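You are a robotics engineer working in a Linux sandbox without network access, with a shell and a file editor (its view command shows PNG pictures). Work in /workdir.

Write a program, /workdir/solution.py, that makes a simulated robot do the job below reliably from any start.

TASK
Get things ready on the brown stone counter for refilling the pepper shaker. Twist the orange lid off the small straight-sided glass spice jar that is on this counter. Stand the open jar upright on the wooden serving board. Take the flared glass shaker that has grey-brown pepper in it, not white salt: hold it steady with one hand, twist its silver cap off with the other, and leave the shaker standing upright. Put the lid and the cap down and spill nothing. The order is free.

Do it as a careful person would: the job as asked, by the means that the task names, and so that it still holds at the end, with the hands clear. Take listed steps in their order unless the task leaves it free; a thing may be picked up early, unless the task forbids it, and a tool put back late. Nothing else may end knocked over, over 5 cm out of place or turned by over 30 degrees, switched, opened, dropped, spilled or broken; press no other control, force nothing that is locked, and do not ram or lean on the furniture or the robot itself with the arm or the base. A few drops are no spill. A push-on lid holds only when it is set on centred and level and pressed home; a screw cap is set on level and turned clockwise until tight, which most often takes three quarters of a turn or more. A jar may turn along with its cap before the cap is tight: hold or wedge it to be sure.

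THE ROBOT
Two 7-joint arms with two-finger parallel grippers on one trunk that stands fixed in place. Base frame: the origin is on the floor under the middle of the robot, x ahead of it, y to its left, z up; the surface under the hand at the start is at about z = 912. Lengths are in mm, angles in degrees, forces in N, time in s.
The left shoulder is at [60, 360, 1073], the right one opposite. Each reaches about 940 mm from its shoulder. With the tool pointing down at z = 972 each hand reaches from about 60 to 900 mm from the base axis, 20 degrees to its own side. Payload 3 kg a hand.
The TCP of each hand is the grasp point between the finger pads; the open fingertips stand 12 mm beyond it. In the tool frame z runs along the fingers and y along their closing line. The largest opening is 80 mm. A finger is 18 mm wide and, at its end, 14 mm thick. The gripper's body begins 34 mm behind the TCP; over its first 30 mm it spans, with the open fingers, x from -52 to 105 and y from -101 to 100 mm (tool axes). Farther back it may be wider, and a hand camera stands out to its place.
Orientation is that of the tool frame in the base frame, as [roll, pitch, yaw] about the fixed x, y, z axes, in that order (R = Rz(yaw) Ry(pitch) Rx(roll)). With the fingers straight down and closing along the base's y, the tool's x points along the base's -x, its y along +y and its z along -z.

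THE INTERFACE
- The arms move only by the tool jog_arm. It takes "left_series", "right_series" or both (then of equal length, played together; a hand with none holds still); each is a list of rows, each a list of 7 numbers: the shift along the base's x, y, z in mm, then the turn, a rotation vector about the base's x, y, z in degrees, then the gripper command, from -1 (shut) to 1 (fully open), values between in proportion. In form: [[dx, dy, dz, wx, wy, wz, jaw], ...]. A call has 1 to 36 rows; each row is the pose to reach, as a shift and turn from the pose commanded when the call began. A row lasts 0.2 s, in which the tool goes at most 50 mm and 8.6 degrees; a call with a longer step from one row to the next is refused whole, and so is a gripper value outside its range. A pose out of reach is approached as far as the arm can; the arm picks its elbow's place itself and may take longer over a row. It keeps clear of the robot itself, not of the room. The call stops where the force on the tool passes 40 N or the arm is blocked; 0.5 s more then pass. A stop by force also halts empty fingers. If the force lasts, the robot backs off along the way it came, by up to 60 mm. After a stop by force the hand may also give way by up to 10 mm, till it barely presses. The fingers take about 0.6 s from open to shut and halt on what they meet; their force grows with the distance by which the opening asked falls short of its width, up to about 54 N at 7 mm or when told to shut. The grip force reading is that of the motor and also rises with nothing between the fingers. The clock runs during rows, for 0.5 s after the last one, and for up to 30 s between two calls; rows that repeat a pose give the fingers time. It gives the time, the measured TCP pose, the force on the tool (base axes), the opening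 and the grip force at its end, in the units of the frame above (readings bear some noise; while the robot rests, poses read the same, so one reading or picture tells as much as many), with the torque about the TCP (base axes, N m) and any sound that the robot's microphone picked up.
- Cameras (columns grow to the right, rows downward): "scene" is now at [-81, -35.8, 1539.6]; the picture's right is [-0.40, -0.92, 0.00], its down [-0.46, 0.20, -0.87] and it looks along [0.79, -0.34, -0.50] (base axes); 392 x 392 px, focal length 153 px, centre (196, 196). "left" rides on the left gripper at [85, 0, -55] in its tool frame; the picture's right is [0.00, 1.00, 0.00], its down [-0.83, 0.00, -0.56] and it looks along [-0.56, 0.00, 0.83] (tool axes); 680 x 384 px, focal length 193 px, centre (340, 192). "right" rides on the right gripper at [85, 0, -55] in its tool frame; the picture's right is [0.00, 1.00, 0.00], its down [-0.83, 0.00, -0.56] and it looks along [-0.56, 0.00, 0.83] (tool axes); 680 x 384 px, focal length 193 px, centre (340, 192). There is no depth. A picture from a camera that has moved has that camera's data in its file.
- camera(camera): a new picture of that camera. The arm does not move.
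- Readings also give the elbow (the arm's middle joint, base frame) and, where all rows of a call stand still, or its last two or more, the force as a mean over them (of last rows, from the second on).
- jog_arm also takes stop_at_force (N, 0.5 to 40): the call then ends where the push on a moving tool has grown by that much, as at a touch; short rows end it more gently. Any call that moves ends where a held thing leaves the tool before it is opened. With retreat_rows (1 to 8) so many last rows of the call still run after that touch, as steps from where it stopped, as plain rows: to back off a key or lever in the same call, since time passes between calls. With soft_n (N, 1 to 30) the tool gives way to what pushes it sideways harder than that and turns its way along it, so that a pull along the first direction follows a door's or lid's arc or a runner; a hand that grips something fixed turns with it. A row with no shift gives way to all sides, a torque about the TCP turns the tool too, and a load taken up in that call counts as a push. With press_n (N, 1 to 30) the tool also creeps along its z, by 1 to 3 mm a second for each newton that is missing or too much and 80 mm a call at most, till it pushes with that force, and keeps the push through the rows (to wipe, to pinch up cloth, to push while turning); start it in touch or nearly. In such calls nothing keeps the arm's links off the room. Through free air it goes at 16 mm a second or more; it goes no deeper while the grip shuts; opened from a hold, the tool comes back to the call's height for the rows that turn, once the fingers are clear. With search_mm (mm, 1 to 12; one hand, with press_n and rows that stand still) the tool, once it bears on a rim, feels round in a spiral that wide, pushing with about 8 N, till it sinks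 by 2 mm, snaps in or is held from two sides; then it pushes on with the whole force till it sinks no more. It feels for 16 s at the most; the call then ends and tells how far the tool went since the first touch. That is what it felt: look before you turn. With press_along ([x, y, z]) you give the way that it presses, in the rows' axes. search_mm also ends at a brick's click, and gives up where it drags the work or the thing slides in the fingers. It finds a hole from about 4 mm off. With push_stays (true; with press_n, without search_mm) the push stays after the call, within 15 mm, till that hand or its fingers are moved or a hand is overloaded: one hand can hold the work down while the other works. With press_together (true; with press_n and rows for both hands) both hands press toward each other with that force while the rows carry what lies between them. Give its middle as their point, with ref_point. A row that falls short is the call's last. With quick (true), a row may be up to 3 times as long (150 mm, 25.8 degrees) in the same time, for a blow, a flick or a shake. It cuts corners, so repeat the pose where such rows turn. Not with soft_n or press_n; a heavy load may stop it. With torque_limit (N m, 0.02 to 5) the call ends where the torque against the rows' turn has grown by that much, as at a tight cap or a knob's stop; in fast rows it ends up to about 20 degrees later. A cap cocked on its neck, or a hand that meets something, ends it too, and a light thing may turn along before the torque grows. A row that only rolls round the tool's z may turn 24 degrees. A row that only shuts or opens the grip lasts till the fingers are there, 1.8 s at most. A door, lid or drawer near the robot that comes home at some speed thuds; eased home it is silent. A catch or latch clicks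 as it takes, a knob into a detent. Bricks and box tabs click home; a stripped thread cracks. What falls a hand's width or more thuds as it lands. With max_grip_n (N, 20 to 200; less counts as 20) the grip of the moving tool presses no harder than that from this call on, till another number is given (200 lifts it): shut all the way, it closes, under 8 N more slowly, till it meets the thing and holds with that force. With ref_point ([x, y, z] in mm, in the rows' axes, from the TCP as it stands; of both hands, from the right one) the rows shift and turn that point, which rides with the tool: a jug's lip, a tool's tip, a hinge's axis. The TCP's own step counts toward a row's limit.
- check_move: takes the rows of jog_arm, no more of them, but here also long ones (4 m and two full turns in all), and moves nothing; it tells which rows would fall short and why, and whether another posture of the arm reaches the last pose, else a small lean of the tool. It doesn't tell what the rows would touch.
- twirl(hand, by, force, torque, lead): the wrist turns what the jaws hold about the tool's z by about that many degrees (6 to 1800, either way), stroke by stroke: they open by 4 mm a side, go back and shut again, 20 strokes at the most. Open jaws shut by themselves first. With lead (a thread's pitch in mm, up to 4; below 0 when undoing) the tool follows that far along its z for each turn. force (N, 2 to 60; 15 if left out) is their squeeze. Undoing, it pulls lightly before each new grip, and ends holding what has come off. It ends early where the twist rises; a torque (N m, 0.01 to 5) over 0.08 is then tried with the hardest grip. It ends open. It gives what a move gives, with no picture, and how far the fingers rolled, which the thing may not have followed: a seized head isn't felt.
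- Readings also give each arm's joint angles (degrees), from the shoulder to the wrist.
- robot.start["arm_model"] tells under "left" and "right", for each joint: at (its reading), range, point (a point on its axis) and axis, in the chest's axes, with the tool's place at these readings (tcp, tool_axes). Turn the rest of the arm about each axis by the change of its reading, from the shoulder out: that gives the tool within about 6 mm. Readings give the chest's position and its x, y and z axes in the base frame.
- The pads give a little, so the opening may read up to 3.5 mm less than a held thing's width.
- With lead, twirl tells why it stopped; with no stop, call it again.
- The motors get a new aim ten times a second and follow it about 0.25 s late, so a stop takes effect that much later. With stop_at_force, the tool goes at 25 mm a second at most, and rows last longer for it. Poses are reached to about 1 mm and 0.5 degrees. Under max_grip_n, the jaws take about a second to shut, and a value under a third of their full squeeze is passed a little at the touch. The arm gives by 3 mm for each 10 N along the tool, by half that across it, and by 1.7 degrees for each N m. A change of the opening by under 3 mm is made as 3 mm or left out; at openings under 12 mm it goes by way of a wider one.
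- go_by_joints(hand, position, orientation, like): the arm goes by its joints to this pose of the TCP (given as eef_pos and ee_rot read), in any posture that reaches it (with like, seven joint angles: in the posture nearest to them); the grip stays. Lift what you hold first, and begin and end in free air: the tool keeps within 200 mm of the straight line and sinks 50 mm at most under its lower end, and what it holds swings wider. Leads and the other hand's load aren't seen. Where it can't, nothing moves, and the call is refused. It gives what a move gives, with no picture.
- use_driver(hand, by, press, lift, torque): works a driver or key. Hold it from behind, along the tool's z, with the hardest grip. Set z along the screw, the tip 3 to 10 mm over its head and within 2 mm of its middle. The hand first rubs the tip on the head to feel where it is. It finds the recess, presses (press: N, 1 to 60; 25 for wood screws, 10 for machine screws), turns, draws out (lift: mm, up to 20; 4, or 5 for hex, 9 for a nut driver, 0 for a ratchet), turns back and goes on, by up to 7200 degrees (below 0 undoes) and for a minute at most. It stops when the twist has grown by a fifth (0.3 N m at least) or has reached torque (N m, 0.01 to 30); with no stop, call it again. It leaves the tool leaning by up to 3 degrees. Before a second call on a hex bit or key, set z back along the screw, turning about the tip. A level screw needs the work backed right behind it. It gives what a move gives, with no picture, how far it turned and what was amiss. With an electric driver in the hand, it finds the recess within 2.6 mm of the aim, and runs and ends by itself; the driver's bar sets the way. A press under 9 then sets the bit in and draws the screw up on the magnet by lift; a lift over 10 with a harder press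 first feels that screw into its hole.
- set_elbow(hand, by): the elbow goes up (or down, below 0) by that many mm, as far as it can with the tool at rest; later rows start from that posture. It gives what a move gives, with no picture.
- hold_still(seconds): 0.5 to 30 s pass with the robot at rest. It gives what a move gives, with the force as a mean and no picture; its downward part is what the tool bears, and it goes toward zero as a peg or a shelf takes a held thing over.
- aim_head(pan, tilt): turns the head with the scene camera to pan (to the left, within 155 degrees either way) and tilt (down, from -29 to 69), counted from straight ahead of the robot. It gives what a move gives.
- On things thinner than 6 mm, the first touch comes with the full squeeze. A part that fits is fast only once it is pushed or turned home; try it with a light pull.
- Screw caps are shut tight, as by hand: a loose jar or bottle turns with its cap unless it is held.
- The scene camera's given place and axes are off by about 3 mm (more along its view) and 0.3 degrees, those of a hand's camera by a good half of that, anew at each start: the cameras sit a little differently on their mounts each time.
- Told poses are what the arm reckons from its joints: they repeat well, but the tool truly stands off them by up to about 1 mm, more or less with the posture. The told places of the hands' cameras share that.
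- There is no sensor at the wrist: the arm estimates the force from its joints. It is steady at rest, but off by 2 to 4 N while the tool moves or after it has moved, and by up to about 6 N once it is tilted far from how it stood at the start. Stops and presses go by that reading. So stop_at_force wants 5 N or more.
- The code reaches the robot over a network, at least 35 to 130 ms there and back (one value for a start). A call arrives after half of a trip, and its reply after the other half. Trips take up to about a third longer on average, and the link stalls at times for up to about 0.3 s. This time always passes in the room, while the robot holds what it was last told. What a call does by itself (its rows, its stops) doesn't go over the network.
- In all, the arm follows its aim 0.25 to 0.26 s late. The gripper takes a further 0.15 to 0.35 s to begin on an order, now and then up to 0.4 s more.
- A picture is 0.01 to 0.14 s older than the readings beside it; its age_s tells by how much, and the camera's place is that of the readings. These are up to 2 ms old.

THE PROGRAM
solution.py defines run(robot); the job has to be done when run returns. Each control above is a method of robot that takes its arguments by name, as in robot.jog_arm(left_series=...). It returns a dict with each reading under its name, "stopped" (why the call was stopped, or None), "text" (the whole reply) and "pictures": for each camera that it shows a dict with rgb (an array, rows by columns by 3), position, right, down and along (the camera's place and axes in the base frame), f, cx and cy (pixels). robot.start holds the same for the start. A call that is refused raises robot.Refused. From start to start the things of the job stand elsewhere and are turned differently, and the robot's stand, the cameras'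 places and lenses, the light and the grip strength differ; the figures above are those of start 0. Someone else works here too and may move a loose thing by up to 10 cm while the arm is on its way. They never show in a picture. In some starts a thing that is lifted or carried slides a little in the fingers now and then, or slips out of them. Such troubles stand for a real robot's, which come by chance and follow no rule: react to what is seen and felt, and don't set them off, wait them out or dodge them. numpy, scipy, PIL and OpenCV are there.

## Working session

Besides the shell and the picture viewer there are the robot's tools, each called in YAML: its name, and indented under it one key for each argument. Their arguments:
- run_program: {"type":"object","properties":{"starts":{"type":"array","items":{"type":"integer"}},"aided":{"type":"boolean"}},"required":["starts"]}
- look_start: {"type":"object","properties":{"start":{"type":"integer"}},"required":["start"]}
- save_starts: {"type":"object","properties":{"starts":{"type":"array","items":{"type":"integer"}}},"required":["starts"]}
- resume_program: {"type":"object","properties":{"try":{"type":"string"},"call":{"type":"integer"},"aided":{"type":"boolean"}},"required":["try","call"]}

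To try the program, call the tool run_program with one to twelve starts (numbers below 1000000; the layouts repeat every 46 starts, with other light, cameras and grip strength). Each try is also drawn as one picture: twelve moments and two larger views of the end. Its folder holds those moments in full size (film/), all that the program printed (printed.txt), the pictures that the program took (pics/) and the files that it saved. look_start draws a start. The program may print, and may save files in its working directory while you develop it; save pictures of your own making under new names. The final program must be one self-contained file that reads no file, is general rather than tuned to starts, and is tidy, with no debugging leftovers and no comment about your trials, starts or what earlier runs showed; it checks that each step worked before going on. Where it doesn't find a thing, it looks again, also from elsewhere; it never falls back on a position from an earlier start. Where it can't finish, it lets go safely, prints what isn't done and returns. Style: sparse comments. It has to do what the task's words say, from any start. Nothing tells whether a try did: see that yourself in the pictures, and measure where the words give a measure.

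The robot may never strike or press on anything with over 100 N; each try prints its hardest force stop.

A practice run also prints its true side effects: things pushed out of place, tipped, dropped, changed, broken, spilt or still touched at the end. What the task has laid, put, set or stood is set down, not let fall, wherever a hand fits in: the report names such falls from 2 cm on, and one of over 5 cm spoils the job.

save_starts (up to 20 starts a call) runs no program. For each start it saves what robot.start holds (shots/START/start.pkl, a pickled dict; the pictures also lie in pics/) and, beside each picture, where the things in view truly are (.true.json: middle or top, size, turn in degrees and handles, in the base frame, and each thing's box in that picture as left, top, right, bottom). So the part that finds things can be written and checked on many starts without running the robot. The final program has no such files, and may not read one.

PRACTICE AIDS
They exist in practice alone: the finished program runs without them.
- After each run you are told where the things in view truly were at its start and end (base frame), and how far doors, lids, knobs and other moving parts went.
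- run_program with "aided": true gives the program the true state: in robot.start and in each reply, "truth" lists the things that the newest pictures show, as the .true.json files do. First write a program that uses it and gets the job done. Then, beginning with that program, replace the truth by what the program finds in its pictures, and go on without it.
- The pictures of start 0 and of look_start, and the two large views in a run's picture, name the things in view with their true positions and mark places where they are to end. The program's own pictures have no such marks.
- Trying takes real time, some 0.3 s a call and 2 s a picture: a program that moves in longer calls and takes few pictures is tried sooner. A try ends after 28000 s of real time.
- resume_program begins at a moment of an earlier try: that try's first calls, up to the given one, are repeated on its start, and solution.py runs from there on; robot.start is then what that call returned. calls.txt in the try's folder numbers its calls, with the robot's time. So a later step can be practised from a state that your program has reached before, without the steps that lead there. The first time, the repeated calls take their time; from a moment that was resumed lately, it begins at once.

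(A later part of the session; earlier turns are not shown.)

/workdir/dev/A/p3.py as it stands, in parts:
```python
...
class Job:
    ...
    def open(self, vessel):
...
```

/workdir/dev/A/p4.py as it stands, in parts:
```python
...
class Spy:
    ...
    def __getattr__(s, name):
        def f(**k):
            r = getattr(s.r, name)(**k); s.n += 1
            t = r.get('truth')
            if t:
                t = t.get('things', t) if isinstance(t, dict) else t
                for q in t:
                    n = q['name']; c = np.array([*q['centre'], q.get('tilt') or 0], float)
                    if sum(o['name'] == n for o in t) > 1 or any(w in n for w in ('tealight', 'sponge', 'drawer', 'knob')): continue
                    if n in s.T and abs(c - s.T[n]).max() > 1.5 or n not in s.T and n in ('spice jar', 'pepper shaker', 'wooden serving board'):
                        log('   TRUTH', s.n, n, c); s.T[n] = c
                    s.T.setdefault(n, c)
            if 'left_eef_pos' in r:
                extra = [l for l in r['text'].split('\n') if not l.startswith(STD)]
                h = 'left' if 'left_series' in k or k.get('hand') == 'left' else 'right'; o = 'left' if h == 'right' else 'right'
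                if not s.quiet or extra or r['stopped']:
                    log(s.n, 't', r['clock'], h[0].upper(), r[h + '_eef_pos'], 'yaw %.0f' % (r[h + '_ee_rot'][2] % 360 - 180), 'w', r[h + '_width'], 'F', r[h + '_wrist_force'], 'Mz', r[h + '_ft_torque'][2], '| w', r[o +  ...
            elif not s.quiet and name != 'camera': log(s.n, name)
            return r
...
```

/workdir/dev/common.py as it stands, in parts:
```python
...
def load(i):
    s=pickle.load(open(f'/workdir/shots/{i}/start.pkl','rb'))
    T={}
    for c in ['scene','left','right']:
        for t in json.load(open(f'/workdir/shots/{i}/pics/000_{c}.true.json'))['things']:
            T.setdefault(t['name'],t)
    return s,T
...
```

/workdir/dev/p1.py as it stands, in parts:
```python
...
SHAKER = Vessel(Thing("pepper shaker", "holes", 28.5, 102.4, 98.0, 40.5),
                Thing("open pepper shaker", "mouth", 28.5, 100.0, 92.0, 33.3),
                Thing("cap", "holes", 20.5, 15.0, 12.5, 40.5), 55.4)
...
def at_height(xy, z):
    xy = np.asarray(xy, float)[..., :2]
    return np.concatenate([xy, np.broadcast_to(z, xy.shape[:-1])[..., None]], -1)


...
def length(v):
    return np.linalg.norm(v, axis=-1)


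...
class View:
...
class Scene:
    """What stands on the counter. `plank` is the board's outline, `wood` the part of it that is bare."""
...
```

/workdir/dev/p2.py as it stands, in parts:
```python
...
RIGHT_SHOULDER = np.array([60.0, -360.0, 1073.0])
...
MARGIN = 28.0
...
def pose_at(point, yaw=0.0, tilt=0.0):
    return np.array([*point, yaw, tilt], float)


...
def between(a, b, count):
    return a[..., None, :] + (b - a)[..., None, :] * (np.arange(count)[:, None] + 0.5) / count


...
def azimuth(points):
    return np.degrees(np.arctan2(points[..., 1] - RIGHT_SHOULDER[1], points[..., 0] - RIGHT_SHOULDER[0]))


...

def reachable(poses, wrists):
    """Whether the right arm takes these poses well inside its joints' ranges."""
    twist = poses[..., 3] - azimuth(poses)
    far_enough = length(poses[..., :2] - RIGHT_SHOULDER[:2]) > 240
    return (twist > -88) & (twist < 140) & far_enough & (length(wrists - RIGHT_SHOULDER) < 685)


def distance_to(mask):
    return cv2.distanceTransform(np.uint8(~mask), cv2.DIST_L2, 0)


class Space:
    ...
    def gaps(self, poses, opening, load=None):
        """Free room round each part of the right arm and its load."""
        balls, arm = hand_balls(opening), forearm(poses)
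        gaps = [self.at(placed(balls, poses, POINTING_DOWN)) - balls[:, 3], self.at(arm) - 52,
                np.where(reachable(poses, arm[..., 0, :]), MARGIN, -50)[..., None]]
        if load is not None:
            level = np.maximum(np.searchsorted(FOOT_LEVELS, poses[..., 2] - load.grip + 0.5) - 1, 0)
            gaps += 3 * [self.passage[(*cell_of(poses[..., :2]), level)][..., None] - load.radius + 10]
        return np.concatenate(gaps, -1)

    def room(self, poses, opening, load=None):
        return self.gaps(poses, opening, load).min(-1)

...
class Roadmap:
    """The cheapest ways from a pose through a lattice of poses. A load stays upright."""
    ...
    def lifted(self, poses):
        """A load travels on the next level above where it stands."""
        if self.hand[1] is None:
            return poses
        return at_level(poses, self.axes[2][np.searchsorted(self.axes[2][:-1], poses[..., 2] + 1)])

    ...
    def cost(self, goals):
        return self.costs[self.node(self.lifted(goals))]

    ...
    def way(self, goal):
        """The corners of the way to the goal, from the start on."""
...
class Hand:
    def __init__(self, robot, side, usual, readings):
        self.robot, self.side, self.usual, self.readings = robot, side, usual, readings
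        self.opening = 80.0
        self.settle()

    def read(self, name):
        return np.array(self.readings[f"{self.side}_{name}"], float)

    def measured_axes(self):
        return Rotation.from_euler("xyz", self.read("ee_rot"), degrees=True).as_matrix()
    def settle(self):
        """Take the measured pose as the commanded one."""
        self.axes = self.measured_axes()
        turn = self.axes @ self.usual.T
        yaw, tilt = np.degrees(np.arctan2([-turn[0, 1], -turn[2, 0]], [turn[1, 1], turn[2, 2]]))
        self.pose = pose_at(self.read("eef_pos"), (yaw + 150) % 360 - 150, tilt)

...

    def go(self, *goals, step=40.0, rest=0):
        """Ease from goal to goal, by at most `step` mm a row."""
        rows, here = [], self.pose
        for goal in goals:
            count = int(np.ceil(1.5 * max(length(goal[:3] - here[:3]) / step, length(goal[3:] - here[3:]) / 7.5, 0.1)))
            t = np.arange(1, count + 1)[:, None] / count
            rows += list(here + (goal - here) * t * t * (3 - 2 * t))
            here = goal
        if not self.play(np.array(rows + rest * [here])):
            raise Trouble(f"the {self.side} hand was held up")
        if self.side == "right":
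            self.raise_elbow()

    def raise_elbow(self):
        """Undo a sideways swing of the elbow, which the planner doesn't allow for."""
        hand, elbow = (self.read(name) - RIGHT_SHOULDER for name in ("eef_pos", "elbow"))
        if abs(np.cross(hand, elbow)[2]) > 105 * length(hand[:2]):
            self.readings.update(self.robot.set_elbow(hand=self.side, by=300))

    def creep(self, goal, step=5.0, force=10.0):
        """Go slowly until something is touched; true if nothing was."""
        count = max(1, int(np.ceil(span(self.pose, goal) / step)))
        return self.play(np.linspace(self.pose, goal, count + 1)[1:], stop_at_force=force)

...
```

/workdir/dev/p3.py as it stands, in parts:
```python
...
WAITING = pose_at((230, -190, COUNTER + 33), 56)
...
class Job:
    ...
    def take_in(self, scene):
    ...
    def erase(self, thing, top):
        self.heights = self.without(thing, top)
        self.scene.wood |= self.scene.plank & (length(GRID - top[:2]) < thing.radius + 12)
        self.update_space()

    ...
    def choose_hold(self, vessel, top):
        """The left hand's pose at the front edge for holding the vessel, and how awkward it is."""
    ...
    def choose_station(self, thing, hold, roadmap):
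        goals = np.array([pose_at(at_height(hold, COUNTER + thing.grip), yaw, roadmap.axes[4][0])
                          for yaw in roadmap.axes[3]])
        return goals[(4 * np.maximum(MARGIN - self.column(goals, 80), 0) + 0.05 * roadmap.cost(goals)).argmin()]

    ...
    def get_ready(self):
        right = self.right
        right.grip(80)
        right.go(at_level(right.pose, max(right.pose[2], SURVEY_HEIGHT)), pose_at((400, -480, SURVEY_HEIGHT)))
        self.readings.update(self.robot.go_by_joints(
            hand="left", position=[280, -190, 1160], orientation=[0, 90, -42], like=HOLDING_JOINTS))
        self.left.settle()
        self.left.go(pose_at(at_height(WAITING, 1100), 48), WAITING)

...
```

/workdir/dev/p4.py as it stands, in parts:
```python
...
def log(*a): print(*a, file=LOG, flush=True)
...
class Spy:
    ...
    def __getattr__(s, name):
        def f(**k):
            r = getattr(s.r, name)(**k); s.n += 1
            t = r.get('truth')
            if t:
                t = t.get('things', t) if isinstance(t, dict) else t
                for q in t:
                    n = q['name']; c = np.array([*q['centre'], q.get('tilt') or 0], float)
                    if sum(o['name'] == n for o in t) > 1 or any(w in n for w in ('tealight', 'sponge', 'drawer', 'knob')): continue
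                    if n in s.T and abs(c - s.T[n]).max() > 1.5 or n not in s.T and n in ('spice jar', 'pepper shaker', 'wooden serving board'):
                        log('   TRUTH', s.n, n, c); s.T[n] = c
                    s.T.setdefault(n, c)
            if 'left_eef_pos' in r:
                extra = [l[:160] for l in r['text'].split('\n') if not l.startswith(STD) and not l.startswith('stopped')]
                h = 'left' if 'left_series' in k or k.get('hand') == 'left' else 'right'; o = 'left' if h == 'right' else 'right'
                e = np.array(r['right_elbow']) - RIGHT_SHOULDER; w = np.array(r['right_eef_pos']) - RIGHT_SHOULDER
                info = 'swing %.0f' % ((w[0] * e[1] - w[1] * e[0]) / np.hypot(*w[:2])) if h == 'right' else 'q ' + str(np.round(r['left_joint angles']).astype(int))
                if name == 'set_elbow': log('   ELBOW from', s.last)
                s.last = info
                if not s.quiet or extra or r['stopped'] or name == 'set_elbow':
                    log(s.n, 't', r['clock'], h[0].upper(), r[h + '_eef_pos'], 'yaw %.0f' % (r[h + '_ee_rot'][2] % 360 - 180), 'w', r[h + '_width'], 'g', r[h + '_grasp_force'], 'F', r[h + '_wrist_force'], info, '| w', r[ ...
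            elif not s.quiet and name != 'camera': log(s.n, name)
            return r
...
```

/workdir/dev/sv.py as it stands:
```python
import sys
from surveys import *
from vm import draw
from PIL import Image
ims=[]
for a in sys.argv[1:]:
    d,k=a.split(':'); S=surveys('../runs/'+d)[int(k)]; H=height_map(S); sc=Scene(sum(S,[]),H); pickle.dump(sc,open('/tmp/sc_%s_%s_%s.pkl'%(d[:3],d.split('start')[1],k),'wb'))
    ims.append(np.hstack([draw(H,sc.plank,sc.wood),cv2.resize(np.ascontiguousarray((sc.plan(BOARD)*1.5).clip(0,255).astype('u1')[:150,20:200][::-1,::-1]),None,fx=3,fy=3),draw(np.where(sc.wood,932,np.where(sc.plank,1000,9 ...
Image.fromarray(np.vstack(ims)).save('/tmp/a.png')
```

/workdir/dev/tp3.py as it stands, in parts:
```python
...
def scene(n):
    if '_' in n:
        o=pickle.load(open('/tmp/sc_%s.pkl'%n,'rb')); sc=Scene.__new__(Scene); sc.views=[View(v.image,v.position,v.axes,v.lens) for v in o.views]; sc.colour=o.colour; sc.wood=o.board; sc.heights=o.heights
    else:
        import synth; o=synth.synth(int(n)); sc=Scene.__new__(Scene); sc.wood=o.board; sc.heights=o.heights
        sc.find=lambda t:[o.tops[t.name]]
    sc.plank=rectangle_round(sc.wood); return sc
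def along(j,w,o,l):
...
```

```bash
cd /workdir/dev; cat > lg.sh <<'EOF'
#!/bin/bash
# short view of a log
cut -c1-330 ../runs/$1/log.txt | grep "^==\|ELBOW\|TROUBLE\|way\|choose_\|STOP\|\['\|\[\"\|corner" | grep -v "STOP stopped in row [0-9]* (right hand): the force on the tool changed by as much as was asked; the $" | grep -v "== carry\|== set_down\|== shift" | sed 's/np.float64//g; s/array//g; s/  */ /g' | cut -c1-${2:-170}
EOF
chmod +x lg.sh; head -8 ../runs/020_start3/log.txt | cut -c1-500; ./lg.sh 020_start40; grep -c ELBOW ../runs/020_start*/log.txt
```

```text
   TRUTH 1 spice jar [ 573. -162.  962.    0.]
   TRUTH 1 wooden serving board [ 654. -365.  922.    0.]
   TRUTH 1 pepper shaker [ 650. -617.  961.    0.]
1 t 1.5 R [433.9, -542.9, 1274.9] yaw 0 w 80.0 g 0.0 F [0.0, 0.0, 0.0] swing -9 | w 80.0  
2 t 3.1 R [400.1, -480.1, 1230.2] yaw -0 w 80.0 g 0.1 F [0.7, -0.2, 1.2] swing 0 | w 80.0  
3 t 9.4 L [280.7, -189.7, 1159.8] yaw -144 w 80.0 g 0.1 F [-3.8, -0.3, -0.8] q [  -9  -40   75  130 -136   21 -183] | w 80.0  
4 t 10.6 L [236.8, -189.9, 1108.8] yaw 0 w 80.0 g 0.0 F [-3.4, 0.4, -0.8] q [  -7  -45   80  134 -127   24 -183] | w 80.0  ['left hand out of reach, approached as far as the arm can: row 3 (row 3: the arm would meet the other arm; short by 11.0 mm and 0.0 degrees)']
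== survey
 corner [ 417.5 -485. ] {'spice jar': ([ 510.7, -45.7, 1015. ]), 'pepper shaker': ([ 527.1, -691.9, 1014.4])}
 choose_hold (([ 464.2, -210. , 945. , 61.6, 0. ]), (17.06976274220438)) 0.8s
 choose_hold (([ 464.2, -210. , 945. , 61.6, 0. ]), (48.600664572651446)) 0.4s
== attend
 choose_hold (([ 464.2, -210. , 945. , 61.6, 0. ]), (17.06976274220438)) 0.4s
== pick spice jar
 choose_grasp [510.7 -45.7 992. 30. 0. ] room 28 0.0s
 way [[508, -45, 999, 30, 0], [464, -210, 999, 30, 0]] room 28 0.0s
== steady
== unscrew
 choose_spot [ 565. -375. 927.5 45. 0. ] room 28 0.2s
 way [[462, -210, 1040, 130, 0], [498, -250, 1040, 135, 0], [534, -334, 934, 75, 0], [565, -375, 934, 45, 0]] room 20 0.0s
== take_over open spice jar
 choose_spot [ 650. -250. 1012. -60. 0.] room 28 0.1s
 choose_grasp [ 462. -210.4 992. -30. 0. ] room 23 0.0s
 choose_spot [ 650. -250. 1012. -30. 0.] room 28 0.0s
 way [[462, -210, 999, -30, 0], [558, -238, 999, -30, 0], [558, -238, 1028, -30, 0], [650, -250, 1028, -30, 0]] room 24 0.0s
128 t 217.6 R [509.6, -225.0, 1001.6] yaw -30 w 36.6 g 52.3 F [0.9, 0.6, 1.8] swing -9 | w 80.0 STOP stopped in row 5 (right hand): the force on the tool changed by as mu
== search open spice jar
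== survey
 ELBOW from swing -115
148 t 235.5 R [396.6, -391.7, 1229.6] yaw -0 w 79.4 g 0.0 F [0.9, -1.0, 0.0] swing -13 | w 80.0 ['right hand out of reach, approached as far as the arm can: row 1']
 corner [ 417.5 -485. ] {'open spice jar': ([ 509.6, -225. , 1012. ]), 'lid': ([ 565.4, -373.8, 930. ]), 'pepper shaker': ([ 527. , -694.3, 1014.4])}
== pick open spice jar
 choose_grasp [ 501.1 -220.3 992. 20. 0. ] room 28 0.0s
 choose_spot [ 655. -250. 1012. 15. 0.] room 28 0.1s
 way [[493, -222, 999, 20, 0], [558, -238, 999, 15, 0], [558, -238, 1028, 15, 0], [630, -238, 1028, 15, 0], [655, -250, 1028, 15, 0]] room 26 0.0s
== survey
 corner [ 417.5 -485. ] {'open spice jar': ([ 660.2, -247. , 1032. ]), 'lid': ([ 565.4, -373.8, 930. ]), 'pepper shaker': ([ 526.5, -692.9, 1014.4])}
 choose_hold (([ 464.2, -210. , 945. , 61.6, 0. ]), (48.69455027998375)) 0.4s
== attend
 choose_hold (([ 464.2, -210. , 945. , 61.6, 0. ]), (48.69455027998375)) 0.5s
== pick pepper shaker
 choose_grasp [ 526.5 -692.9 1010. 100. -10. ] room 28 0.0s
 way [[632, -458, 1240, 0, -25], [510, -690, 1230, 0, -20], [550, -690, 1060, 60, -20], [526, -693, 1060, 100, -10]] room 21 0.0s
 TROUBLE in way there is no clear way for the hand
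 TROUBLE in shift there is no clear way for the hand
 TROUBLE in attend there is no clear way for the hand
== let_go
310 t 443.1 R [525.2, -690.7, 1009.8] yaw 100 w 40.3 g 49.9 F [0.9, 1.7, 0.9] swing 65 | w 80.0 STOP stopped in row 5 (right hand): the force on the tool changed by as mu
== survey
 way [[525, -691, 1060, 100, -10], [470, -570, 1152, 0, -10], [380, -40, 1230, 0, 0]] room 6 0.0s
 ELBOW from swing -111
339 t 477.4 R [380.0, -519.0, 1230.1] yaw 0 w 80.0 g 0.0 F [0.8, 0.5, -0.1] swing -5 | w 80.0 ['right hand out of reach, approached as far as the arm can: row 1']
 corner [ 417.5 -485. ] {'open spice jar': ([ 662.5, -250. , 1032. ]), 'lid': ([ 565.4, -373.8, 930. ]), 'pepper shaker': ([ 526.5, -693.5, 1014.4])}
 choose_hold (([ 464.2, -210. , 945. , 61.6, 0. ]), (48.74824494206854)) 0.3s
== attend
 choose_hold (([ 464.2, -210. , 945. , 61.6, 0. ]), (48.74824494206854)) 0.3s
== pick pepper shaker
 choose_grasp [ 526.5 -693.5 1010. 80. -10. ] room 26 0.0s
 way [[598, -475, 1240, 0, -25], [490, -670, 1152, 75, -10], [490, -670, 1087, 75, -10], [527, -693, 1060, 80, -10]] room 23 0.0s
 way [[526, -690, 1017, 80, -10], [546, -694, 1017, 90, -10], [642, -694, 1017, 90, -10], [774, -562, 1017, 90, -10], [798, -550, 1017, 0, -10], [798, -574, 1017, -60, -1
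414 t 595.9 R [464.2, -209.5, 1009.8] yaw -60 w 40.3 g 51.9 F [-0.9, 0.9, 1.7] swing 187 | w 80.0 STOP stopped in row 9 (right hand): the force on the tool changed by as 
 ELBOW from swing 192
417 t 600.2 R [464.3, -209.8, 1042.2] yaw -60 w 60.5 g 0.0 F [1.1, 1.2, 0.0] swing 101 | w 80.0 ['right hand out of reach, approached as far as the arm can: row 1']
== steady
 ELBOW from swing 142
421 t 609.5 R [464.4, -210.8, 1060.1] yaw 61 w 80.0 g 0.0 F [0.7, 0.9, -0.2] swing 100 | w 80.0 ['right hand out of reach, approached as far as the arm can: row 1']
 ELBOW from swing 210
425 t 616.7 R [464.4, -210.3, 1044.4] yaw -29 w 80.0 g 0.0 F [1.4, 0.2, -0.5] swing 75 | w 80.0 ['right hand out of reach, approached as far as the arm can: row 1']
== unscrew
 ELBOW from swing 139
431 t 629.9 R [464.7, -210.2, 1044.3] yaw 61 w 80.0 g 0.1 F [0.4, -0.2, -3.0] swing 97 | w 55.8 ['right hand out of reach, approached as far as the arm can: row 1']
 ELBOW from swing 211
434 t 636.0 R [464.3, -210.6, 1044.5] yaw -29 w 80.0 g 0.1 F [0.6, -1.2, 1.7] swing 78 | w 55.8 ['right hand out of reach, approached as far as the arm can: row 1']
 choose_spot [ 300. -540. 924.5 -60. 0. ] room 28 0.2s
 way [[461, -209, 1036, 131, 0], [498, -262, 1036, 135, 0], [486, -382, 932, 135, 0], [474, -442, 932, -30, 0], [438, -514, 932, -75, 0], [300, -540, 932, -60, 0]] room 1
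 ELBOW from swing 128
440 t 653.3 R [461.4, -210.0, 1014.7] yaw 131 w 40.6 g 51.3 F [3.0, -0.2, -0.5] swing 78 | w 55.8 ['right hand out of reach, approached as far as the arm can: row 1']
 ELBOW from swing 214
443 t 663.4 R [461.5, -209.7, 1014.3] yaw -29 w 56.7 g 0.0 F [1.2, 1.6, 0.1] swing 96 | w 55.8 ['right hand out of reach, approached as far as the arm can: row 1']
 ELBOW from swing 133
446 t 673.3 R [461.5, -209.5, 1015.6] yaw 131 w 40.3 g 51.7 F [1.9, 0.4, 0.4] swing 97 | w 55.8 ['right hand out of reach, approached as far as the arm can: row 1']
460 t 714.3 R [300.8, -540.4, 926.7] yaw -60 w 40.3 g 52.1 F [0.8, 1.8, 0.4] swing 173 | w 55.8 STOP stopped in row 7 (right hand): the force on the tool changed by as mu
 ELBOW from swing 183
463 t 718.7 R [299.9, -540.5, 954.8] yaw -60 w 60.1 g 0.1 F [1.0, 0.4, -0.3] swing 80 | w 55.8 ['right hand out of reach, approached as far as the arm can: row 1']
== take_over open pepper shaker
 choose_grasp [ 461.1 -209.3 1004. -10. 0. ] room 28 0.0s
 ELBOW from swing 185
467 t 726.7 R [460.4, -209.0, 1060.2] yaw -10 w 80.0 g 0.2 F [0.2, -0.9, -2.2] swing 102 | w 55.8 ['right hand out of reach, approached as far as the arm can: row 1']
 choose_spot [ 405. -550. 1004. -60. 0.] room 28 0.1s
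 way [[461, -209, 1011, -10, 0], [474, -466, 1011, -15, 0], [450, -514, 1011, -15, 0], [426, -526, 1011, -15, 0], [405, -550, 1011, -60, 0]] room 14 0.0s
480 t 765.3 R [404.4, -549.5, 1006.7] yaw -60 w 33.8 g 51.9 F [0.8, 0.2, 1.4] swing 118 | w 79.7 STOP stopped in row 6 (right hand): the force on the tool changed by as m
 ELBOW from swing 130
483 t 769.5 R [403.9, -549.7, 1040.3] yaw -60 w 53.6 g 0.1 F [-1.1, 0.3, -1.2] swing 76 | w 79.7 ['right hand out of reach, approached as far as the arm can: row 1']
 ELBOW from swing 109
487 t 775.0 R [404.3, -550.1, 1039.6] yaw -24 w 79.7 g 0.1 F [0.0, 0.5, -1.2] swing 43 | w 79.7 ['right hand out of reach, approached as far as the arm can: row 1']
 ELBOW from swing 116
490 t 778.4 R [404.3, -550.0, 1039.6] yaw -60 w 79.7 g 0.1 F [0.9, 1.6, -1.0] swing 59 | w 79.7 ['right hand out of reach, approached as far as the arm can: row 1']
== survey
 ELBOW from swing 209
492 t 785.0 R [397.2, -57.5, 1229.5] yaw -0 w 79.7 g 0.1 F [0.2, 0.7, -1.4] swing 143 | w 79.7 ['right hand out of reach, approached as far as the arm can: row 1']
 ELBOW from swing 143
494 t 786.7 R [397.3, -56.8, 1230.6] yaw -0 w 79.7 g 0.0 F [0.0, 1.8, -0.7] swing 131 | w 79.7 ['right hand out of reach, approached as far as the arm can: row 1']
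 ELBOW from swing 163
497 t 788.8 R [396.5, -104.7, 1230.0] yaw -0 w 79.7 g 0.1 F [1.1, 0.6, 0.0] swing 154 | w 79.7 ['right hand out of reach, approached as far as the arm can: row 1']
 ELBOW from swing 176
500 t 791.0 R [397.1, -153.1, 1229.9] yaw -0 w 79.7 g 0.2 F [-0.7, 0.7, -0.7] swing 139 | w 79.7 ['right hand out of reach, approached as far as the arm can: row 1']
 ELBOW from swing 163
503 t 793.1 R [396.5, -201.1, 1230.2] yaw -0 w 79.7 g 0.0 F [0.7, 0.9, 0.5] swing 153 | w 79.7 ['right hand out of reach, approached as far as the arm can: row 1']
 ELBOW from swing 165
506 t 795.3 R [397.2, -249.9, 1229.9] yaw -0 w 79.7 g 0.2 F [0.9, 1.0, 1.0] swing 130 | w 79.7 ['right hand out of reach, approached as far as the arm can: row 1']
 ELBOW from swing 139
509 t 797.5 R [396.5, -296.8, 1230.4] yaw -0 w 79.7 g 0.1 F [0.8, 1.4, -1.0] swing 114 | w 79.7 ['right hand out of reach, approached as far as the arm can: row 1']
 ELBOW from swing 121
512 t 799.6 R [396.8, -345.3, 1230.0] yaw -0 w 79.7 g 0.0 F [-0.6, 0.6, -0.8] swing 99 | w 79.7 ['right hand out of reach, approached as far as the arm can: row 1']
 ELBOW from swing 107
517 t 803.0 R [396.7, -440.9, 1229.9] yaw -0 w 79.7 g 0.1 F [0.5, 0.4, -0.6] swing 81 | w 79.7 ['right hand out of reach, approached as far as the arm can: row 1']
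 ELBOW from swing 196
530 t 812.4 R [399.6, -467.2, 1229.7] yaw -0 w 79.7 g 0.0 F [1.3, 1.3, 0.2] swing 107 | w 79.7 ['right hand out of reach, approached as far as the arm can: row 1']
 ELBOW from swing -117
556 t 830.3 R [614.3, -178.5, 1240.4] yaw -0 w 79.7 g 0.0 F [0.1, -0.7, -0.4] swing -71 | w 79.7 ['right hand out of reach, approached as far as the arm can: row 1']
 ELBOW from swing -113
561 t 834.1 R [614.6, -274.2, 1240.1] yaw -0 w 79.7 g 0.1 F [1.0, -0.6, -2.0] swing -57 | w 79.7 ['right hand out of reach, approached as far as the arm can: row 1']
 corner [ 417.5 -485. ] {'open spice jar': ([ 662.8, -248.7, 1032. ]), 'lid': ([ 565.4, -373.8, 930. ]), 'open pepper shaker': ([ 407.6, -551.5, 1012. ]), 'cap': ([ 302. 
../runs/020_start0/log.txt:2
../runs/020_start3/log.txt:0
../runs/020_start33/log.txt:2
../runs/020_start40/log.txt:27
```

```bash
cd /workdir/dev; grep -n "way" ../runs/020_start40/log.txt | cut -c1-420 | sed -n '5,12p'; sed -n '/^12[5-9] /,/== search/p' ../runs/020_start40/log.txt | cut -c1-260; ./lg.sh 020_start33; ./lg.sh 020_start0
```

```text
175:   way [[632, -458, 1240, 0, -25], [510, -690, 1230, 0, -20], [550, -690, 1060, 60, -20], [526, -693, 1060, 100, -10]] room 21 0.0s
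186:   TROUBLE in way there is no clear way for the hand
187:   TROUBLE in shift there is no clear way for the hand
188:   TROUBLE in attend there is no clear way for the hand
199:   way [[525, -691, 1060, 100, -10], [470, -570, 1152, 0, -10], [380, -40, 1230, 0, 0]] room 6 0.0s
212:   way [[598, -475, 1240, 0, -25], [490, -670, 1152, 75, -10], [490, -670, 1087, 75, -10], [527, -693, 1060, 80, -10]] room 23 0.0s
221:   way [[526, -690, 1017, 80, -10], [546, -694, 1017, 90, -10], [642, -694, 1017, 90, -10], [774, -562, 1017, 90, -10], [798, -550, 1017, 0, -10], [798, -574, 1017, -60, -10], [738, -538, 1046, -90, -10], [630, -514, 1046, -90, -10], [582, -478, 1017, -90, -10], [486, -394, 1017, -90, -10], [464, -210, 1017, -60, -10]] room 18 0.1s
319:   way [[461, -209, 1036, 131, 0], [498, -262, 1036, 135, 0], [486, -382, 932, 135, 0], [474, -442, 932, -30, 0], [438, -514, 932, -75, 0], [300, -540, 932, -60, 0]] room 15 0.0s
125 t 208.7 L [228.7, -190.4, 944.6] yaw 133 w 80.0 g 0.1 F [-4.0, 2.3, -1.8] q [ -26  -46  113  134 -107   43 -186] | w 41.2  
== shift open spice jar
   choose_spot [ 650. -250. 1012. -30.  0.] room 28 0.0s
   way [[462, -210, 999, -30, 0], [558, -238, 999, -30, 0], [558, -238, 1028, -30, 0], [650, -250, 1028, -30, 0]] room 24 0.0s
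== carry
   TRUTH 126 spice jar [ 462. -211.  969.    0.]
126 t 212.8 R [461.2, -210.3, 998.8] yaw -30 w 41.2 g 51.9 F [0.9, -0.3, -2.6] swing -13 | w 80.0  
   TRUTH 127 spice jar [ 503. -222.  963.    6.]
127 t 215.9 R [509.2, -224.9, 1001.4] yaw -30 w 36.6 g 52.1 F [-2.7, -0.3, 8.1] swing -9 | w 80.0  
== set_down
128 t 217.6 R [509.6, -225.0, 1001.6] yaw -30 w 36.6 g 52.3 F [0.9, 0.6, 1.8] swing -9 | w 80.0 STOP stopped in row 5 (right hand): the force on the tool changed by as much as was asked; the  
   TRUTH 129 spice jar [ 499. -219.  962.    0.]
129 t 218.8 R [509.6, -225.0, 1001.6] yaw -30 w 61.4 g 0.0 F [0.8, 1.0, 1.3] swing -9 | w 80.0  
130 t 220.8 R [509.0, -224.6, 1039.7] yaw -30 w 61.4 g 0.0 F [0.3, 0.3, -0.8] swing -12 | w 80.0  
131 t 222.4 R [509.0, -224.5, 1039.7] yaw -30 w 79.4 g 0.1 F [0.8, 0.3, -0.6] swing -11 | w 80.0  
== search open spice jar
== survey
 corner [ 367.5 -485. ] {'spice jar': ([ 398.3, -233.6, 1015. ]), 'pepper shaker': ([ 416.4, -327.1, 1014.4])}
 choose_hold (([ 414.2, -210. , 945. , 61.6, 0. ]), (2.846131293757856)) 0.4s
 choose_hold (([ 417.6, -160. , 945. , 65.6, 0. ]), (1254.7077258933318)) 0.3s
== attend
 choose_hold (([ 414.2, -210. , 945. , 61.6, 0. ]), (2.846131293757856)) 0.3s
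== pick spice jar
 choose_grasp [ 398.3 -233.6 992. 60. 0. ] room 28 0.0s
 way [[397, -231, 999, 60, 0], [414, -214, 999, 60, 0], [414, -210, 999, 60, 0]] room 16 0.0s
83 t 96.7 R [413.9, -210.0, 991.9] yaw 60 w 42.1 g 56.6 F [-1.5, 0.0, 1.7] swing -8 | w 80.0 STOP stopped in row 9 (right hand): the force on the tool changed by as much 
== steady
== unscrew
 choose_spot [ 545. -125. 927.5 135. 0. ] room 28 0.2s
 way [[413, -210, 1040, 133, 0], [474, -154, 1040, 135, 0], [545, -125, 934, 135, 0]] room 9 0.0s
== take_over open spice jar
 choose_spot [ 520. -330. 1012. 60. 0.] room 28 0.4s
 choose_grasp [ 413.4 -210.2 992. -30. 0. ] room 23 0.0s
 choose_spot [ 520. -335. 1012. 15. 0.] room 28 0.1s
 way [[413, -210, 999, -30, 0], [438, -190, 999, -15, 0], [438, -190, 999, 15, 0], [438, -190, 1028, 15, 0], [486, -238, 1028, 15, 0], [520, -335, 1028, 15, 0]] room 20 0
== survey
 ELBOW from swing -105
163 t 259.8 R [397.9, -489.3, 1229.4] yaw 0 w 80.0 g 0.1 F [-2.0, -1.0, 0.8] swing -83 | w 80.0 ['right hand out of reach, approached as far as the arm can: row 1']
 corner [ 367.5 -485. ] {'open spice jar': ([ 518.1, -335.2, 1032. ]), 'lid': ([ 547.5, -127.2, 930. ]), 'pepper shaker': ([ 415.8, -326.4, 1014.4])}
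 choose_hold (([ 414.2, -210. , 945. , 61.6, 0. ]), (11.644848361649446)) 0.4s
== attend
 choose_hold (([ 414.2, -210. , 945. , 61.6, 0. ]), (11.644848361649446)) 0.4s
== pick pepper shaker
 choose_grasp [ 415.8 -326.4 1010. 10. 0. ] room 28 0.0s
 way [[413, -323, 1017, 10, 0], [414, -210, 1017, 15, 0]] room 28 0.0s
== steady
== unscrew
 choose_spot [585. -55. 924.5 90. 0. ] room 28 0.2s
 way [[414, -211, 1036, 133, 0], [486, -142, 1036, 135, 0], [570, -46, 932, 105, 0], [585, -55, 932, 90, 0]] room 15 0.0s
== take_over open pepper shaker
 choose_grasp [ 414.3 -211.1 1004. 0. 0. ] room 28 0.0s
 choose_spot [ 470. -150. 1004. 0. 0.] room 28 0.2s
 way [[414, -211, 1011, 0, 0], [450, -166, 1011, 0, 0], [470, -150, 1011, 0, 0]] room 22 0.0s
== survey
 ELBOW from swing -118
292 t 489.3 R [414.0, -312.1, 1230.0] yaw 0 w 80.0 g 0.0 F [-2.7, 0.9, 1.5] swing -33 | w 79.6 ['right hand out of reach, approached as far as the arm can: row 1']
 corner [ 367.5 -485. ] {'open spice jar': ([ 522.5, -336.1, 1032. ]), 'lid': ([ 547.5, -127.2, 930. ]), 'open pepper shaker': ([ 467.7, -150.2, 1012. ]), 'cap': ([585.8,
== survey
 corner [ 322.5 -485. ] {'pepper shaker': ([ 555.3, -272.4, 1014.4]), 'spice jar': ([ 491.2, -144.5, 1015. ])}
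 choose_hold (([ 369.2, -210. , 945. , 61.6, 0. ]), (13.851054184006976)) 0.5s
 choose_hold (([ 369.2, -210. , 945. , 61.6, 0. ]), (19.62634848992196)) 0.4s
== attend
 choose_hold (([ 369.2, -210. , 945. , 61.6, 0. ]), (13.851054184006976)) 0.4s
== pick spice jar
 choose_grasp [ 491.2 -144.5 992. 10. 0. ] room 28 0.0s
 way [[490, -143, 999, 10, 0], [369, -210, 999, 15, 0]] room 28 0.0s
81 t 86.4 R [489.8, -142.8, 999.3] yaw 10 w 38.4 g 53.4 F [-0.3, -0.1, 0.1] swing 1 | w 79.9 STOP stopped in row 4 (right hand): the force on the tool changed by as much 
== search spice jar
== survey
 ELBOW from swing -115
105 t 106.1 R [397.1, -489.0, 1229.9] yaw 0 w 79.9 g 0.0 F [0.0, 1.1, 0.2] swing -34 | w 79.9 ['right hand out of reach, approached as far as the arm can: row 1']
 corner [ 322.5 -485. ] {'pepper shaker': ([ 555.7, -272. , 1014.4]), 'spice jar': ([ 492., -142., 1015.])}
== pick spice jar
 choose_grasp [ 492. -142. 992. 40. 0.] room 28 0.0s
 way [[490, -143, 999, 40, 0], [369, -210, 999, 45, 0]] room 25 0.0s
== steady
== unscrew
 choose_spot [ 445. -335. 927.5 75. 0. ] room 28 0.2s
 way [[369, -210, 1040, 136, 0], [402, -250, 1040, 135, 0], [426, -334, 934, 75, 0], [445, -335, 934, 75, 0]] room 12 0.0s
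== take_over open spice jar
 choose_spot [ 645. -180. 1012. -60. 0.] room 28 0.0s
 choose_grasp [ 369.5 -210.3 992. -30. 0. ] room 23 0.0s
 choose_spot [ 645. -180. 1012. -45. 0.] room 28 0.0s
 way [[369, -210, 999, -30, 0], [570, -178, 999, -45, 0], [570, -178, 1028, -45, 0], [645, -180, 1028, -45, 0]] room 21 0.0s
== survey
 corner [ 322.5 -485. ] {'open spice jar': ([ 644.6, -179.1, 1032. ]), 'lid': ([ 444.6, -338. , 930. ]), 'pepper shaker': ([ 554.7, -271.1, 1014.4])}
 choose_hold (([ 369.2, -210. , 945. , 61.6, 0. ]), (19.531378284022708)) 0.5s
== attend
 choose_hold (([ 369.2, -210. , 945. , 61.6, 0. ]), (19.531378284022708)) 0.4s
== pick pepper shaker
 choose_grasp [ 554.7 -271.1 1010. 10. 0. ] room 28 0.0s
 way [[551, -270, 1017, 10, 0], [369, -210, 1017, 15, 0]] room 28 0.0s
302 t 405.3 R [369.2, -209.5, 1009.4] yaw 15 w 40.5 g 50.8 F [0.6, 0.2, 1.3] swing 19 | w 79.9 STOP stopped in row 9 (right hand): the force on the tool changed by as muc
== steady
== unscrew
 choose_spot [ 515. -165. 924.5 135. 0. ] room 28 0.2s
 way [[370, -209, 1036, 136, 0], [414, -250, 1036, 135, 0], [515, -165, 932, 135, 0]] room 15 0.0s
== take_over open pepper shaker
 choose_grasp [ 369.9 -209.3 1004. 0. 0. ] room 28 0.0s
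 choose_spot [ 540. -270. 1004. 0. 0.] room 28 0.1s
 way [[370, -209, 1011, 0, 0], [540, -270, 1011, 0, 0]] room 28 0.0s
== survey
 ELBOW from swing -120
378 t 557.2 R [379.5, -471.5, 1230.0] yaw 0 w 79.9 g 0.2 F [-0.2, -0.6, 0.7] swing -46 | w 79.9 ['right hand out of reach, approached as far as the arm can: row 1']
 corner [ 322.5 -485. ] {'open spice jar': ([ 648.9, -179.4, 1032. ]), 'lid': ([ 444.6, -338. , 930. ]), 'open pepper shaker': ([ 537.1, -270.8, 1012. ]), 'cap': ([ 517.5
```

View /workdir/runs/020_start40/film.png

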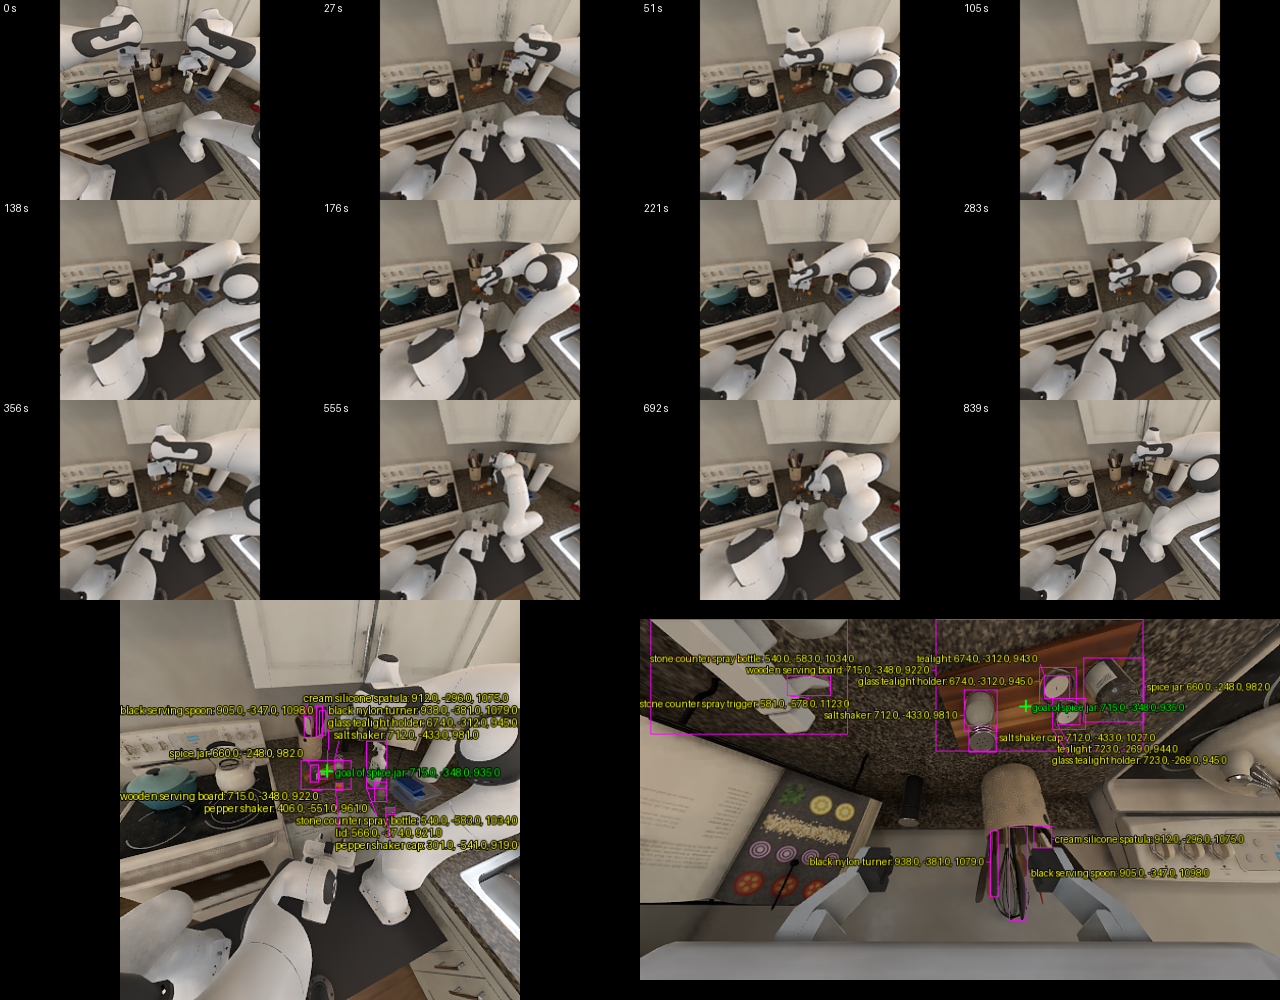

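```bash
cd /workdir/dev; python sv.py 020_start40:2 020_start40:3; cat > tq.py <<'EOF'
import sys,time,pickle,glob
import p1
exec(open('p1.py').read()+open('p2.py').read()+open('p3.py').read())
np.set_printoptions(precision=0,suppress=True,linewidth=200)
class FH:
    def __init__(s,p): s.pose=p; s.opening=80
def job(n):
    o=pickle.load(open('/tmp/sc_%s.pkl'%n,'rb')); sc=Scene([View(v.image,v.position,v.axes,v.lens) for v in o.views],o.heights)
    j=Job.__new__(Job); j.corner=None; j.places={}; j.homes={}; j.opened=set(); j.right=FH(None); j.left=FH(WAITING); j.take_in(sc); return j
if __name__=='__main__':
  for n in('020_40_2','020_40_3'):
    j=job(n); top=j.places[SHAKER.shut]; hold,c=j.choose_hold(SHAKER,top); j.erase(SHAKER.shut,top)
    for g in [(525.2,-690.7,1010,100,-10),(526,-690,1010,80,-10),(526,-690,1010,90,0),(526,-690,1010,90,-20)]:
        g=np.array(g); j.right.pose=g; rm=Roadmap(j.space,g,g[4],40.5,SHAKER.shut); goal=j.choose_station(SHAKER.shut,hold,rm)
        node=rm.node(rm.lifted(goal)); P=[]
        while node>=0: P.append(rm.poses[node]); node=rm.before[node]
        P=np.array(P[::-1]); G=j.space.gaps(P,40.5,SHAKER.shut); k=G.min(1).argmin()
        try: w=rm.way(goal); ok='ok %.0f'%j.space.room(between(w[:-1],w[1:],60),40.5,SHAKER.shut).min()
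        except Trouble as e: ok='FAIL'
        print(n,g,'cost %.0f'%rm.cost(goal),'min',G.min().round(),'at',P[k],'part',G[k].argmin(),'maxz',P[:,2].max(),'maxx',P[:,0].max(),ok)
EOF
python tq.py
```

```text
020_40_2 [ 525. -691. 1010.  100.  -10.] cost 24551 min -50.0 at [ 522. -694. 1017.  105.  -10.] part 33 maxz 1046.0 maxx 762.0 FAIL
020_40_2 [ 526 -690 1010   80  -10] cost 2861 min 22.0 at [ 762. -562. 1017.   45.  -10.] part 29 maxz 1046.0 maxx 762.0 ok 19
020_40_2 [ 526 -690 1010   90    0] cost 2651 min 19.0 at [ 522. -694. 1017.   90.    0.] part 14 maxz 1046.0 maxx 738.0 ok 14
020_40_2 [ 526 -690 1010   90  -20] cost 4294 min 12.0 at [ 774. -538. 1017.   75.  -20.] part 29 maxz 1046.0 maxx 846.0 ok 13
020_40_3 [ 525. -691. 1010.  100.  -10.] cost 24847 min -50.0 at [ 522. -694. 1017.  105.  -10.] part 33 maxz 1046.0 maxx 798.0 FAIL
020_40_3 [ 526 -690 1010   80  -10] cost 3064 min 14.0 at [ 450. -322. 1017.  -75.  -10.] part 34 maxz 1046.0 maxx 798.0 ok 14
020_40_3 [ 526 -690 1010   90    0] cost 2961 min 14.0 at [ 450. -322. 1017.  -75.    0.] part 34 maxz 1046.0 maxx 738.0 ok 14
020_40_3 [ 526 -690 1010   90  -20] cost 4637 min 11.0 at [ 522. -694. 1017.   90.  -20.] part 13 maxz 1046.0 maxx 738.0 ok 13
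```

View /tmp/a.png

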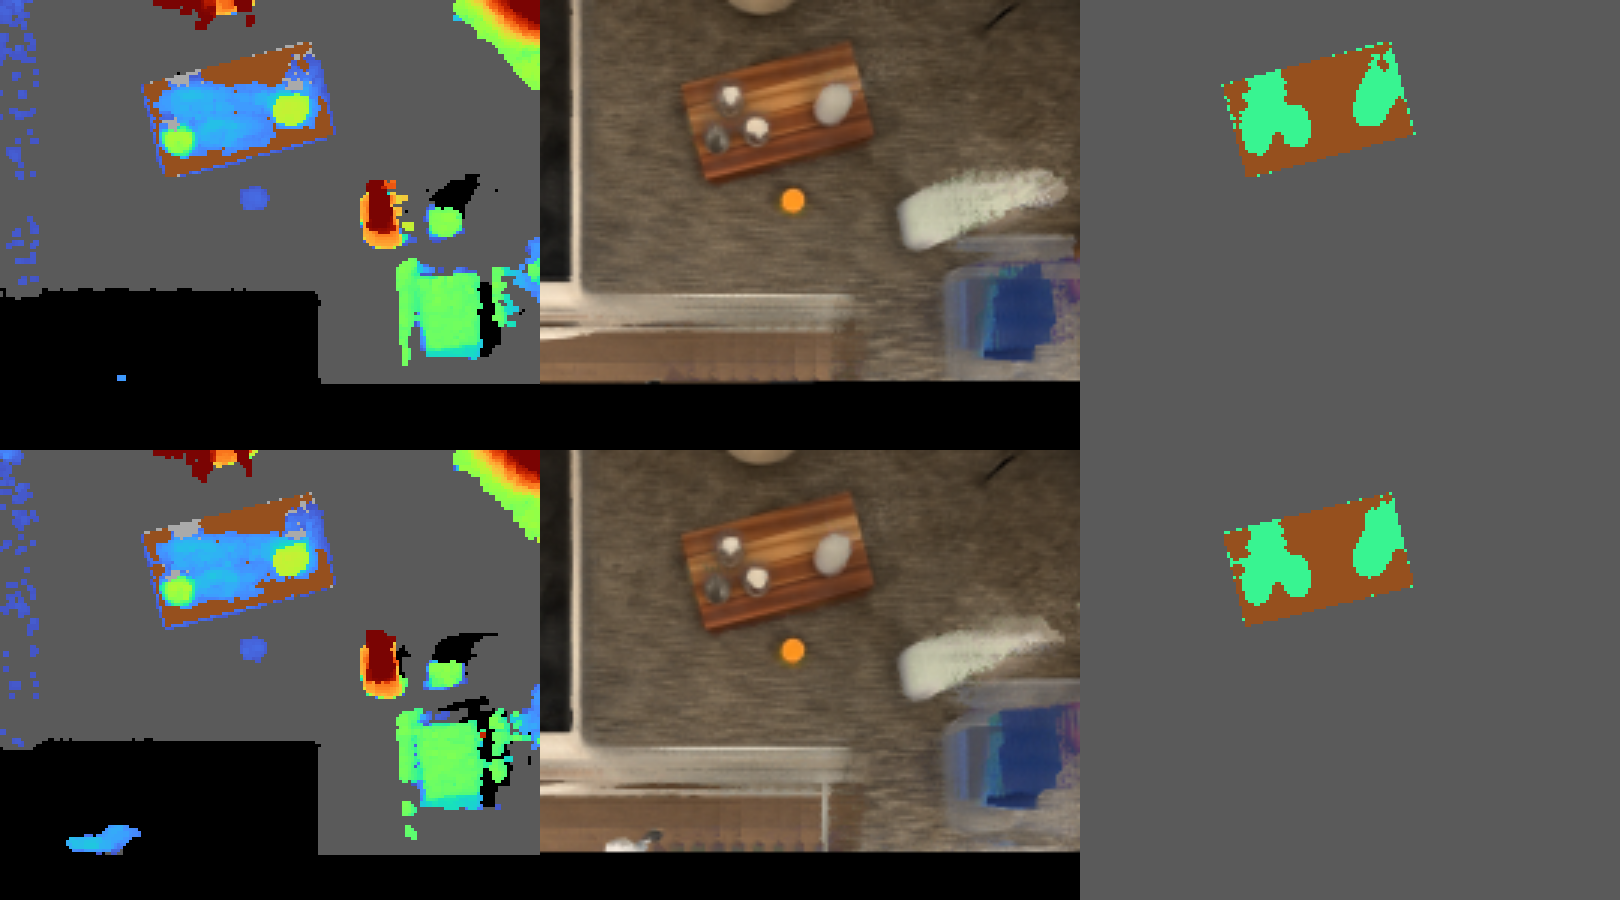

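```bash
cd /workdir/dev; python - <<'EOF'
s=open('p2.py').read()
a=s.index('def reachable'); b=s.index('def distance_to')
s=s[:a]+'''def reserve(poses, wrists):
    """How far the right arm stays inside its reach and its joints' ranges, scaled like a gap."""
    twist = poses[..., 3] - azimuth(poses)
    near, far = length(poses[..., :2] - RIGHT_SHOULDER[:2]), length(wrists - RIGHT_SHOULDER)
    return 2 * np.min([twist + 98, 152 - twist, near - 228, 698 - far], 0)


'''+s[b:]
s=s.replace('np.where(reachable(poses, arm[..., 0, :]), MARGIN, -50)[..., None]]','np.minimum(reserve(poses, arm[..., 0, :]), MARGIN)[..., None]]')
s=s.replace('''        if self.side == "right":
            self.raise_elbow()

''','''
''')
s=s.replace('''                self.settle()
                return False
        return True
''','''                self.settle()
                return False
            if self.side == "right":
                self.raise_elbow()
        return True
''')
a=s.index('    def raise_elbow'); b=s.index('    def creep')
blk=s[a:b]; s=s[:a]+s[b:]
s=s.replace('    def go(self, *goals',blk+'    def go(self, *goals')
open('p2.py','w').write(s)
s=open('p3.py').read()
s=s.replace("position=[280, -190, 1160]","position=[280, -180, 1160]").replace("self.left.go(pose_at(at_height(WAITING, 1100), 48), WAITING)","self.left.go(WAITING)")
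open('p3.py','w').write(s)
s=open('p4.py').read()
s=s.replace("if h == 'right' else 'q '","+ (' Q' + str(np.round(r['right_joint angles']).astype(int)) if abs(r['right_joint angles'][2]) > 60 else '') if h == 'right' else 'q '")
s=s.replace("if name == 'set_elbow': log('   ELBOW from', s.last)","if name == 'set_elbow': log('   ELBOW', s.n, s.last, '->', info); extra = []")
s=s.replace(" or name == 'set_elbow':",":").replace("if not s.quiet or extra or r['stopped']:","if (not s.quiet or extra or r['stopped']) and name != 'set_elbow':")
open('p4.py','w').write(s)
EOF
sed -n '/def play/,/def creep/p' p2.py; python tq.py; sed -i 's/sc.plank=rectangle_round(sc.wood); return sc/sc.plank=board_outline(sc.wood); return sc/' tp3.py; cat p1.py p2.py p3.py p4.py > ../solution.py
```

```text
    def play(self, poses, **options):
        """Run through poses, one a row; false if the hand was stopped or fell short."""
        while len(poses):
            count = min(36, 1 + int((abs(poses[1:, 3] - self.pose[3]) < 165).cumprod().sum()))
            part, poses = poses[:count], poses[count:]
            axes = turning(part) @ self.usual
            turns = Rotation.from_matrix(axes @ self.axes.T).as_rotvec(degrees=True)
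            rows = np.c_[part[:, :3] - self.pose[:3], turns, np.full(count, self.opening / 40 - 1)]
            self.readings.update(self.robot.jog_arm(**{f"{self.side}_series": rows.tolist()}, **options))
            self.pose, self.axes = part[-1].copy(), axes[-1]
            short = (length(self.read("eef_pos") - self.pose[:3]) > 9
                     or Rotation.from_matrix(self.measured_axes() @ self.axes.T).magnitude() > 0.1)
            if self.readings["stopped"] or short:
                self.settle()
                return False
            if self.side == "right":
                self.raise_elbow()
        return True

    def raise_elbow(self):
        """Undo a sideways swing of the elbow, which the planner doesn't allow for."""
        hand, elbow = (self.read(name) - RIGHT_SHOULDER for name in ("eef_pos", "elbow"))
        if abs(np.cross(hand, elbow)[2]) > 105 * length(hand[:2]):
            self.readings.update(self.robot.set_elbow(hand=self.side, by=300))

    def go(self, *goals, step=40.0, rest=0):
        """Ease from goal to goal, by at most `step` mm a row."""
        rows, here = [], self.pose
        for goal in goals:
            count = int(np.ceil(1.5 * max(length(goal[:3] - here[:3]) / step, length(goal[3:] - here[3:]) / 7.5, 0.1)))
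            t = np.arange(1, count + 1)[:, None] / count
            rows += list(here + (goal - here) * t * t * (3 - 2 * t))
            here = goal
        if not self.play(np.array(rows + rest * [here])):
            raise Trouble(f"the {self.side} hand was held up")

    def creep(self, goal, step=5.0, force=10.0):
020_40_2 [ 525. -691. 1010.  100.  -10.] cost 2830 min 22.0 at [ 762. -562. 1017.   45.  -10.] part 29 maxz 1046.0 maxx 762.0 ok 19
020_40_2 [ 526 -690 1010   80  -10] cost 2861 min 22.0 at [ 762. -562. 1017.   45.  -10.] part 29 maxz 1046.0 maxx 762.0 ok 19
020_40_2 [ 526 -690 1010   90    0] cost 2651 min 19.0 at [ 522. -694. 1017.   90.    0.] part 14 maxz 1046.0 maxx 738.0 ok 14
020_40_2 [ 526 -690 1010   90  -20] cost 4119 min 12.0 at [ 774. -538. 1017.   75.  -20.] part 29 maxz 1046.0 maxx 846.0 ok 16
020_40_3 [ 525. -691. 1010.  100.  -10.] cost 3317 min 9.0 at [ 522. -694. 1017.  105.  -10.] part 13 maxz 1046.0 maxx 798.0 ok 14
020_40_3 [ 526 -690 1010   80  -10] cost 3064 min 14.0 at [ 450. -322. 1017.  -75.  -10.] part 34 maxz 1046.0 maxx 798.0 ok 14
020_40_3 [ 526 -690 1010   90    0] cost 2961 min 14.0 at [ 450. -322. 1017.  -75.    0.] part 34 maxz 1046.0 maxx 738.0 ok 14
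020_40_3 [ 526 -690 1010   90  -20] cost 4637 min 11.0 at [ 522. -694. 1017.   90.  -20.] part 13 maxz 1046.0 maxx 738.0 ok 13
```

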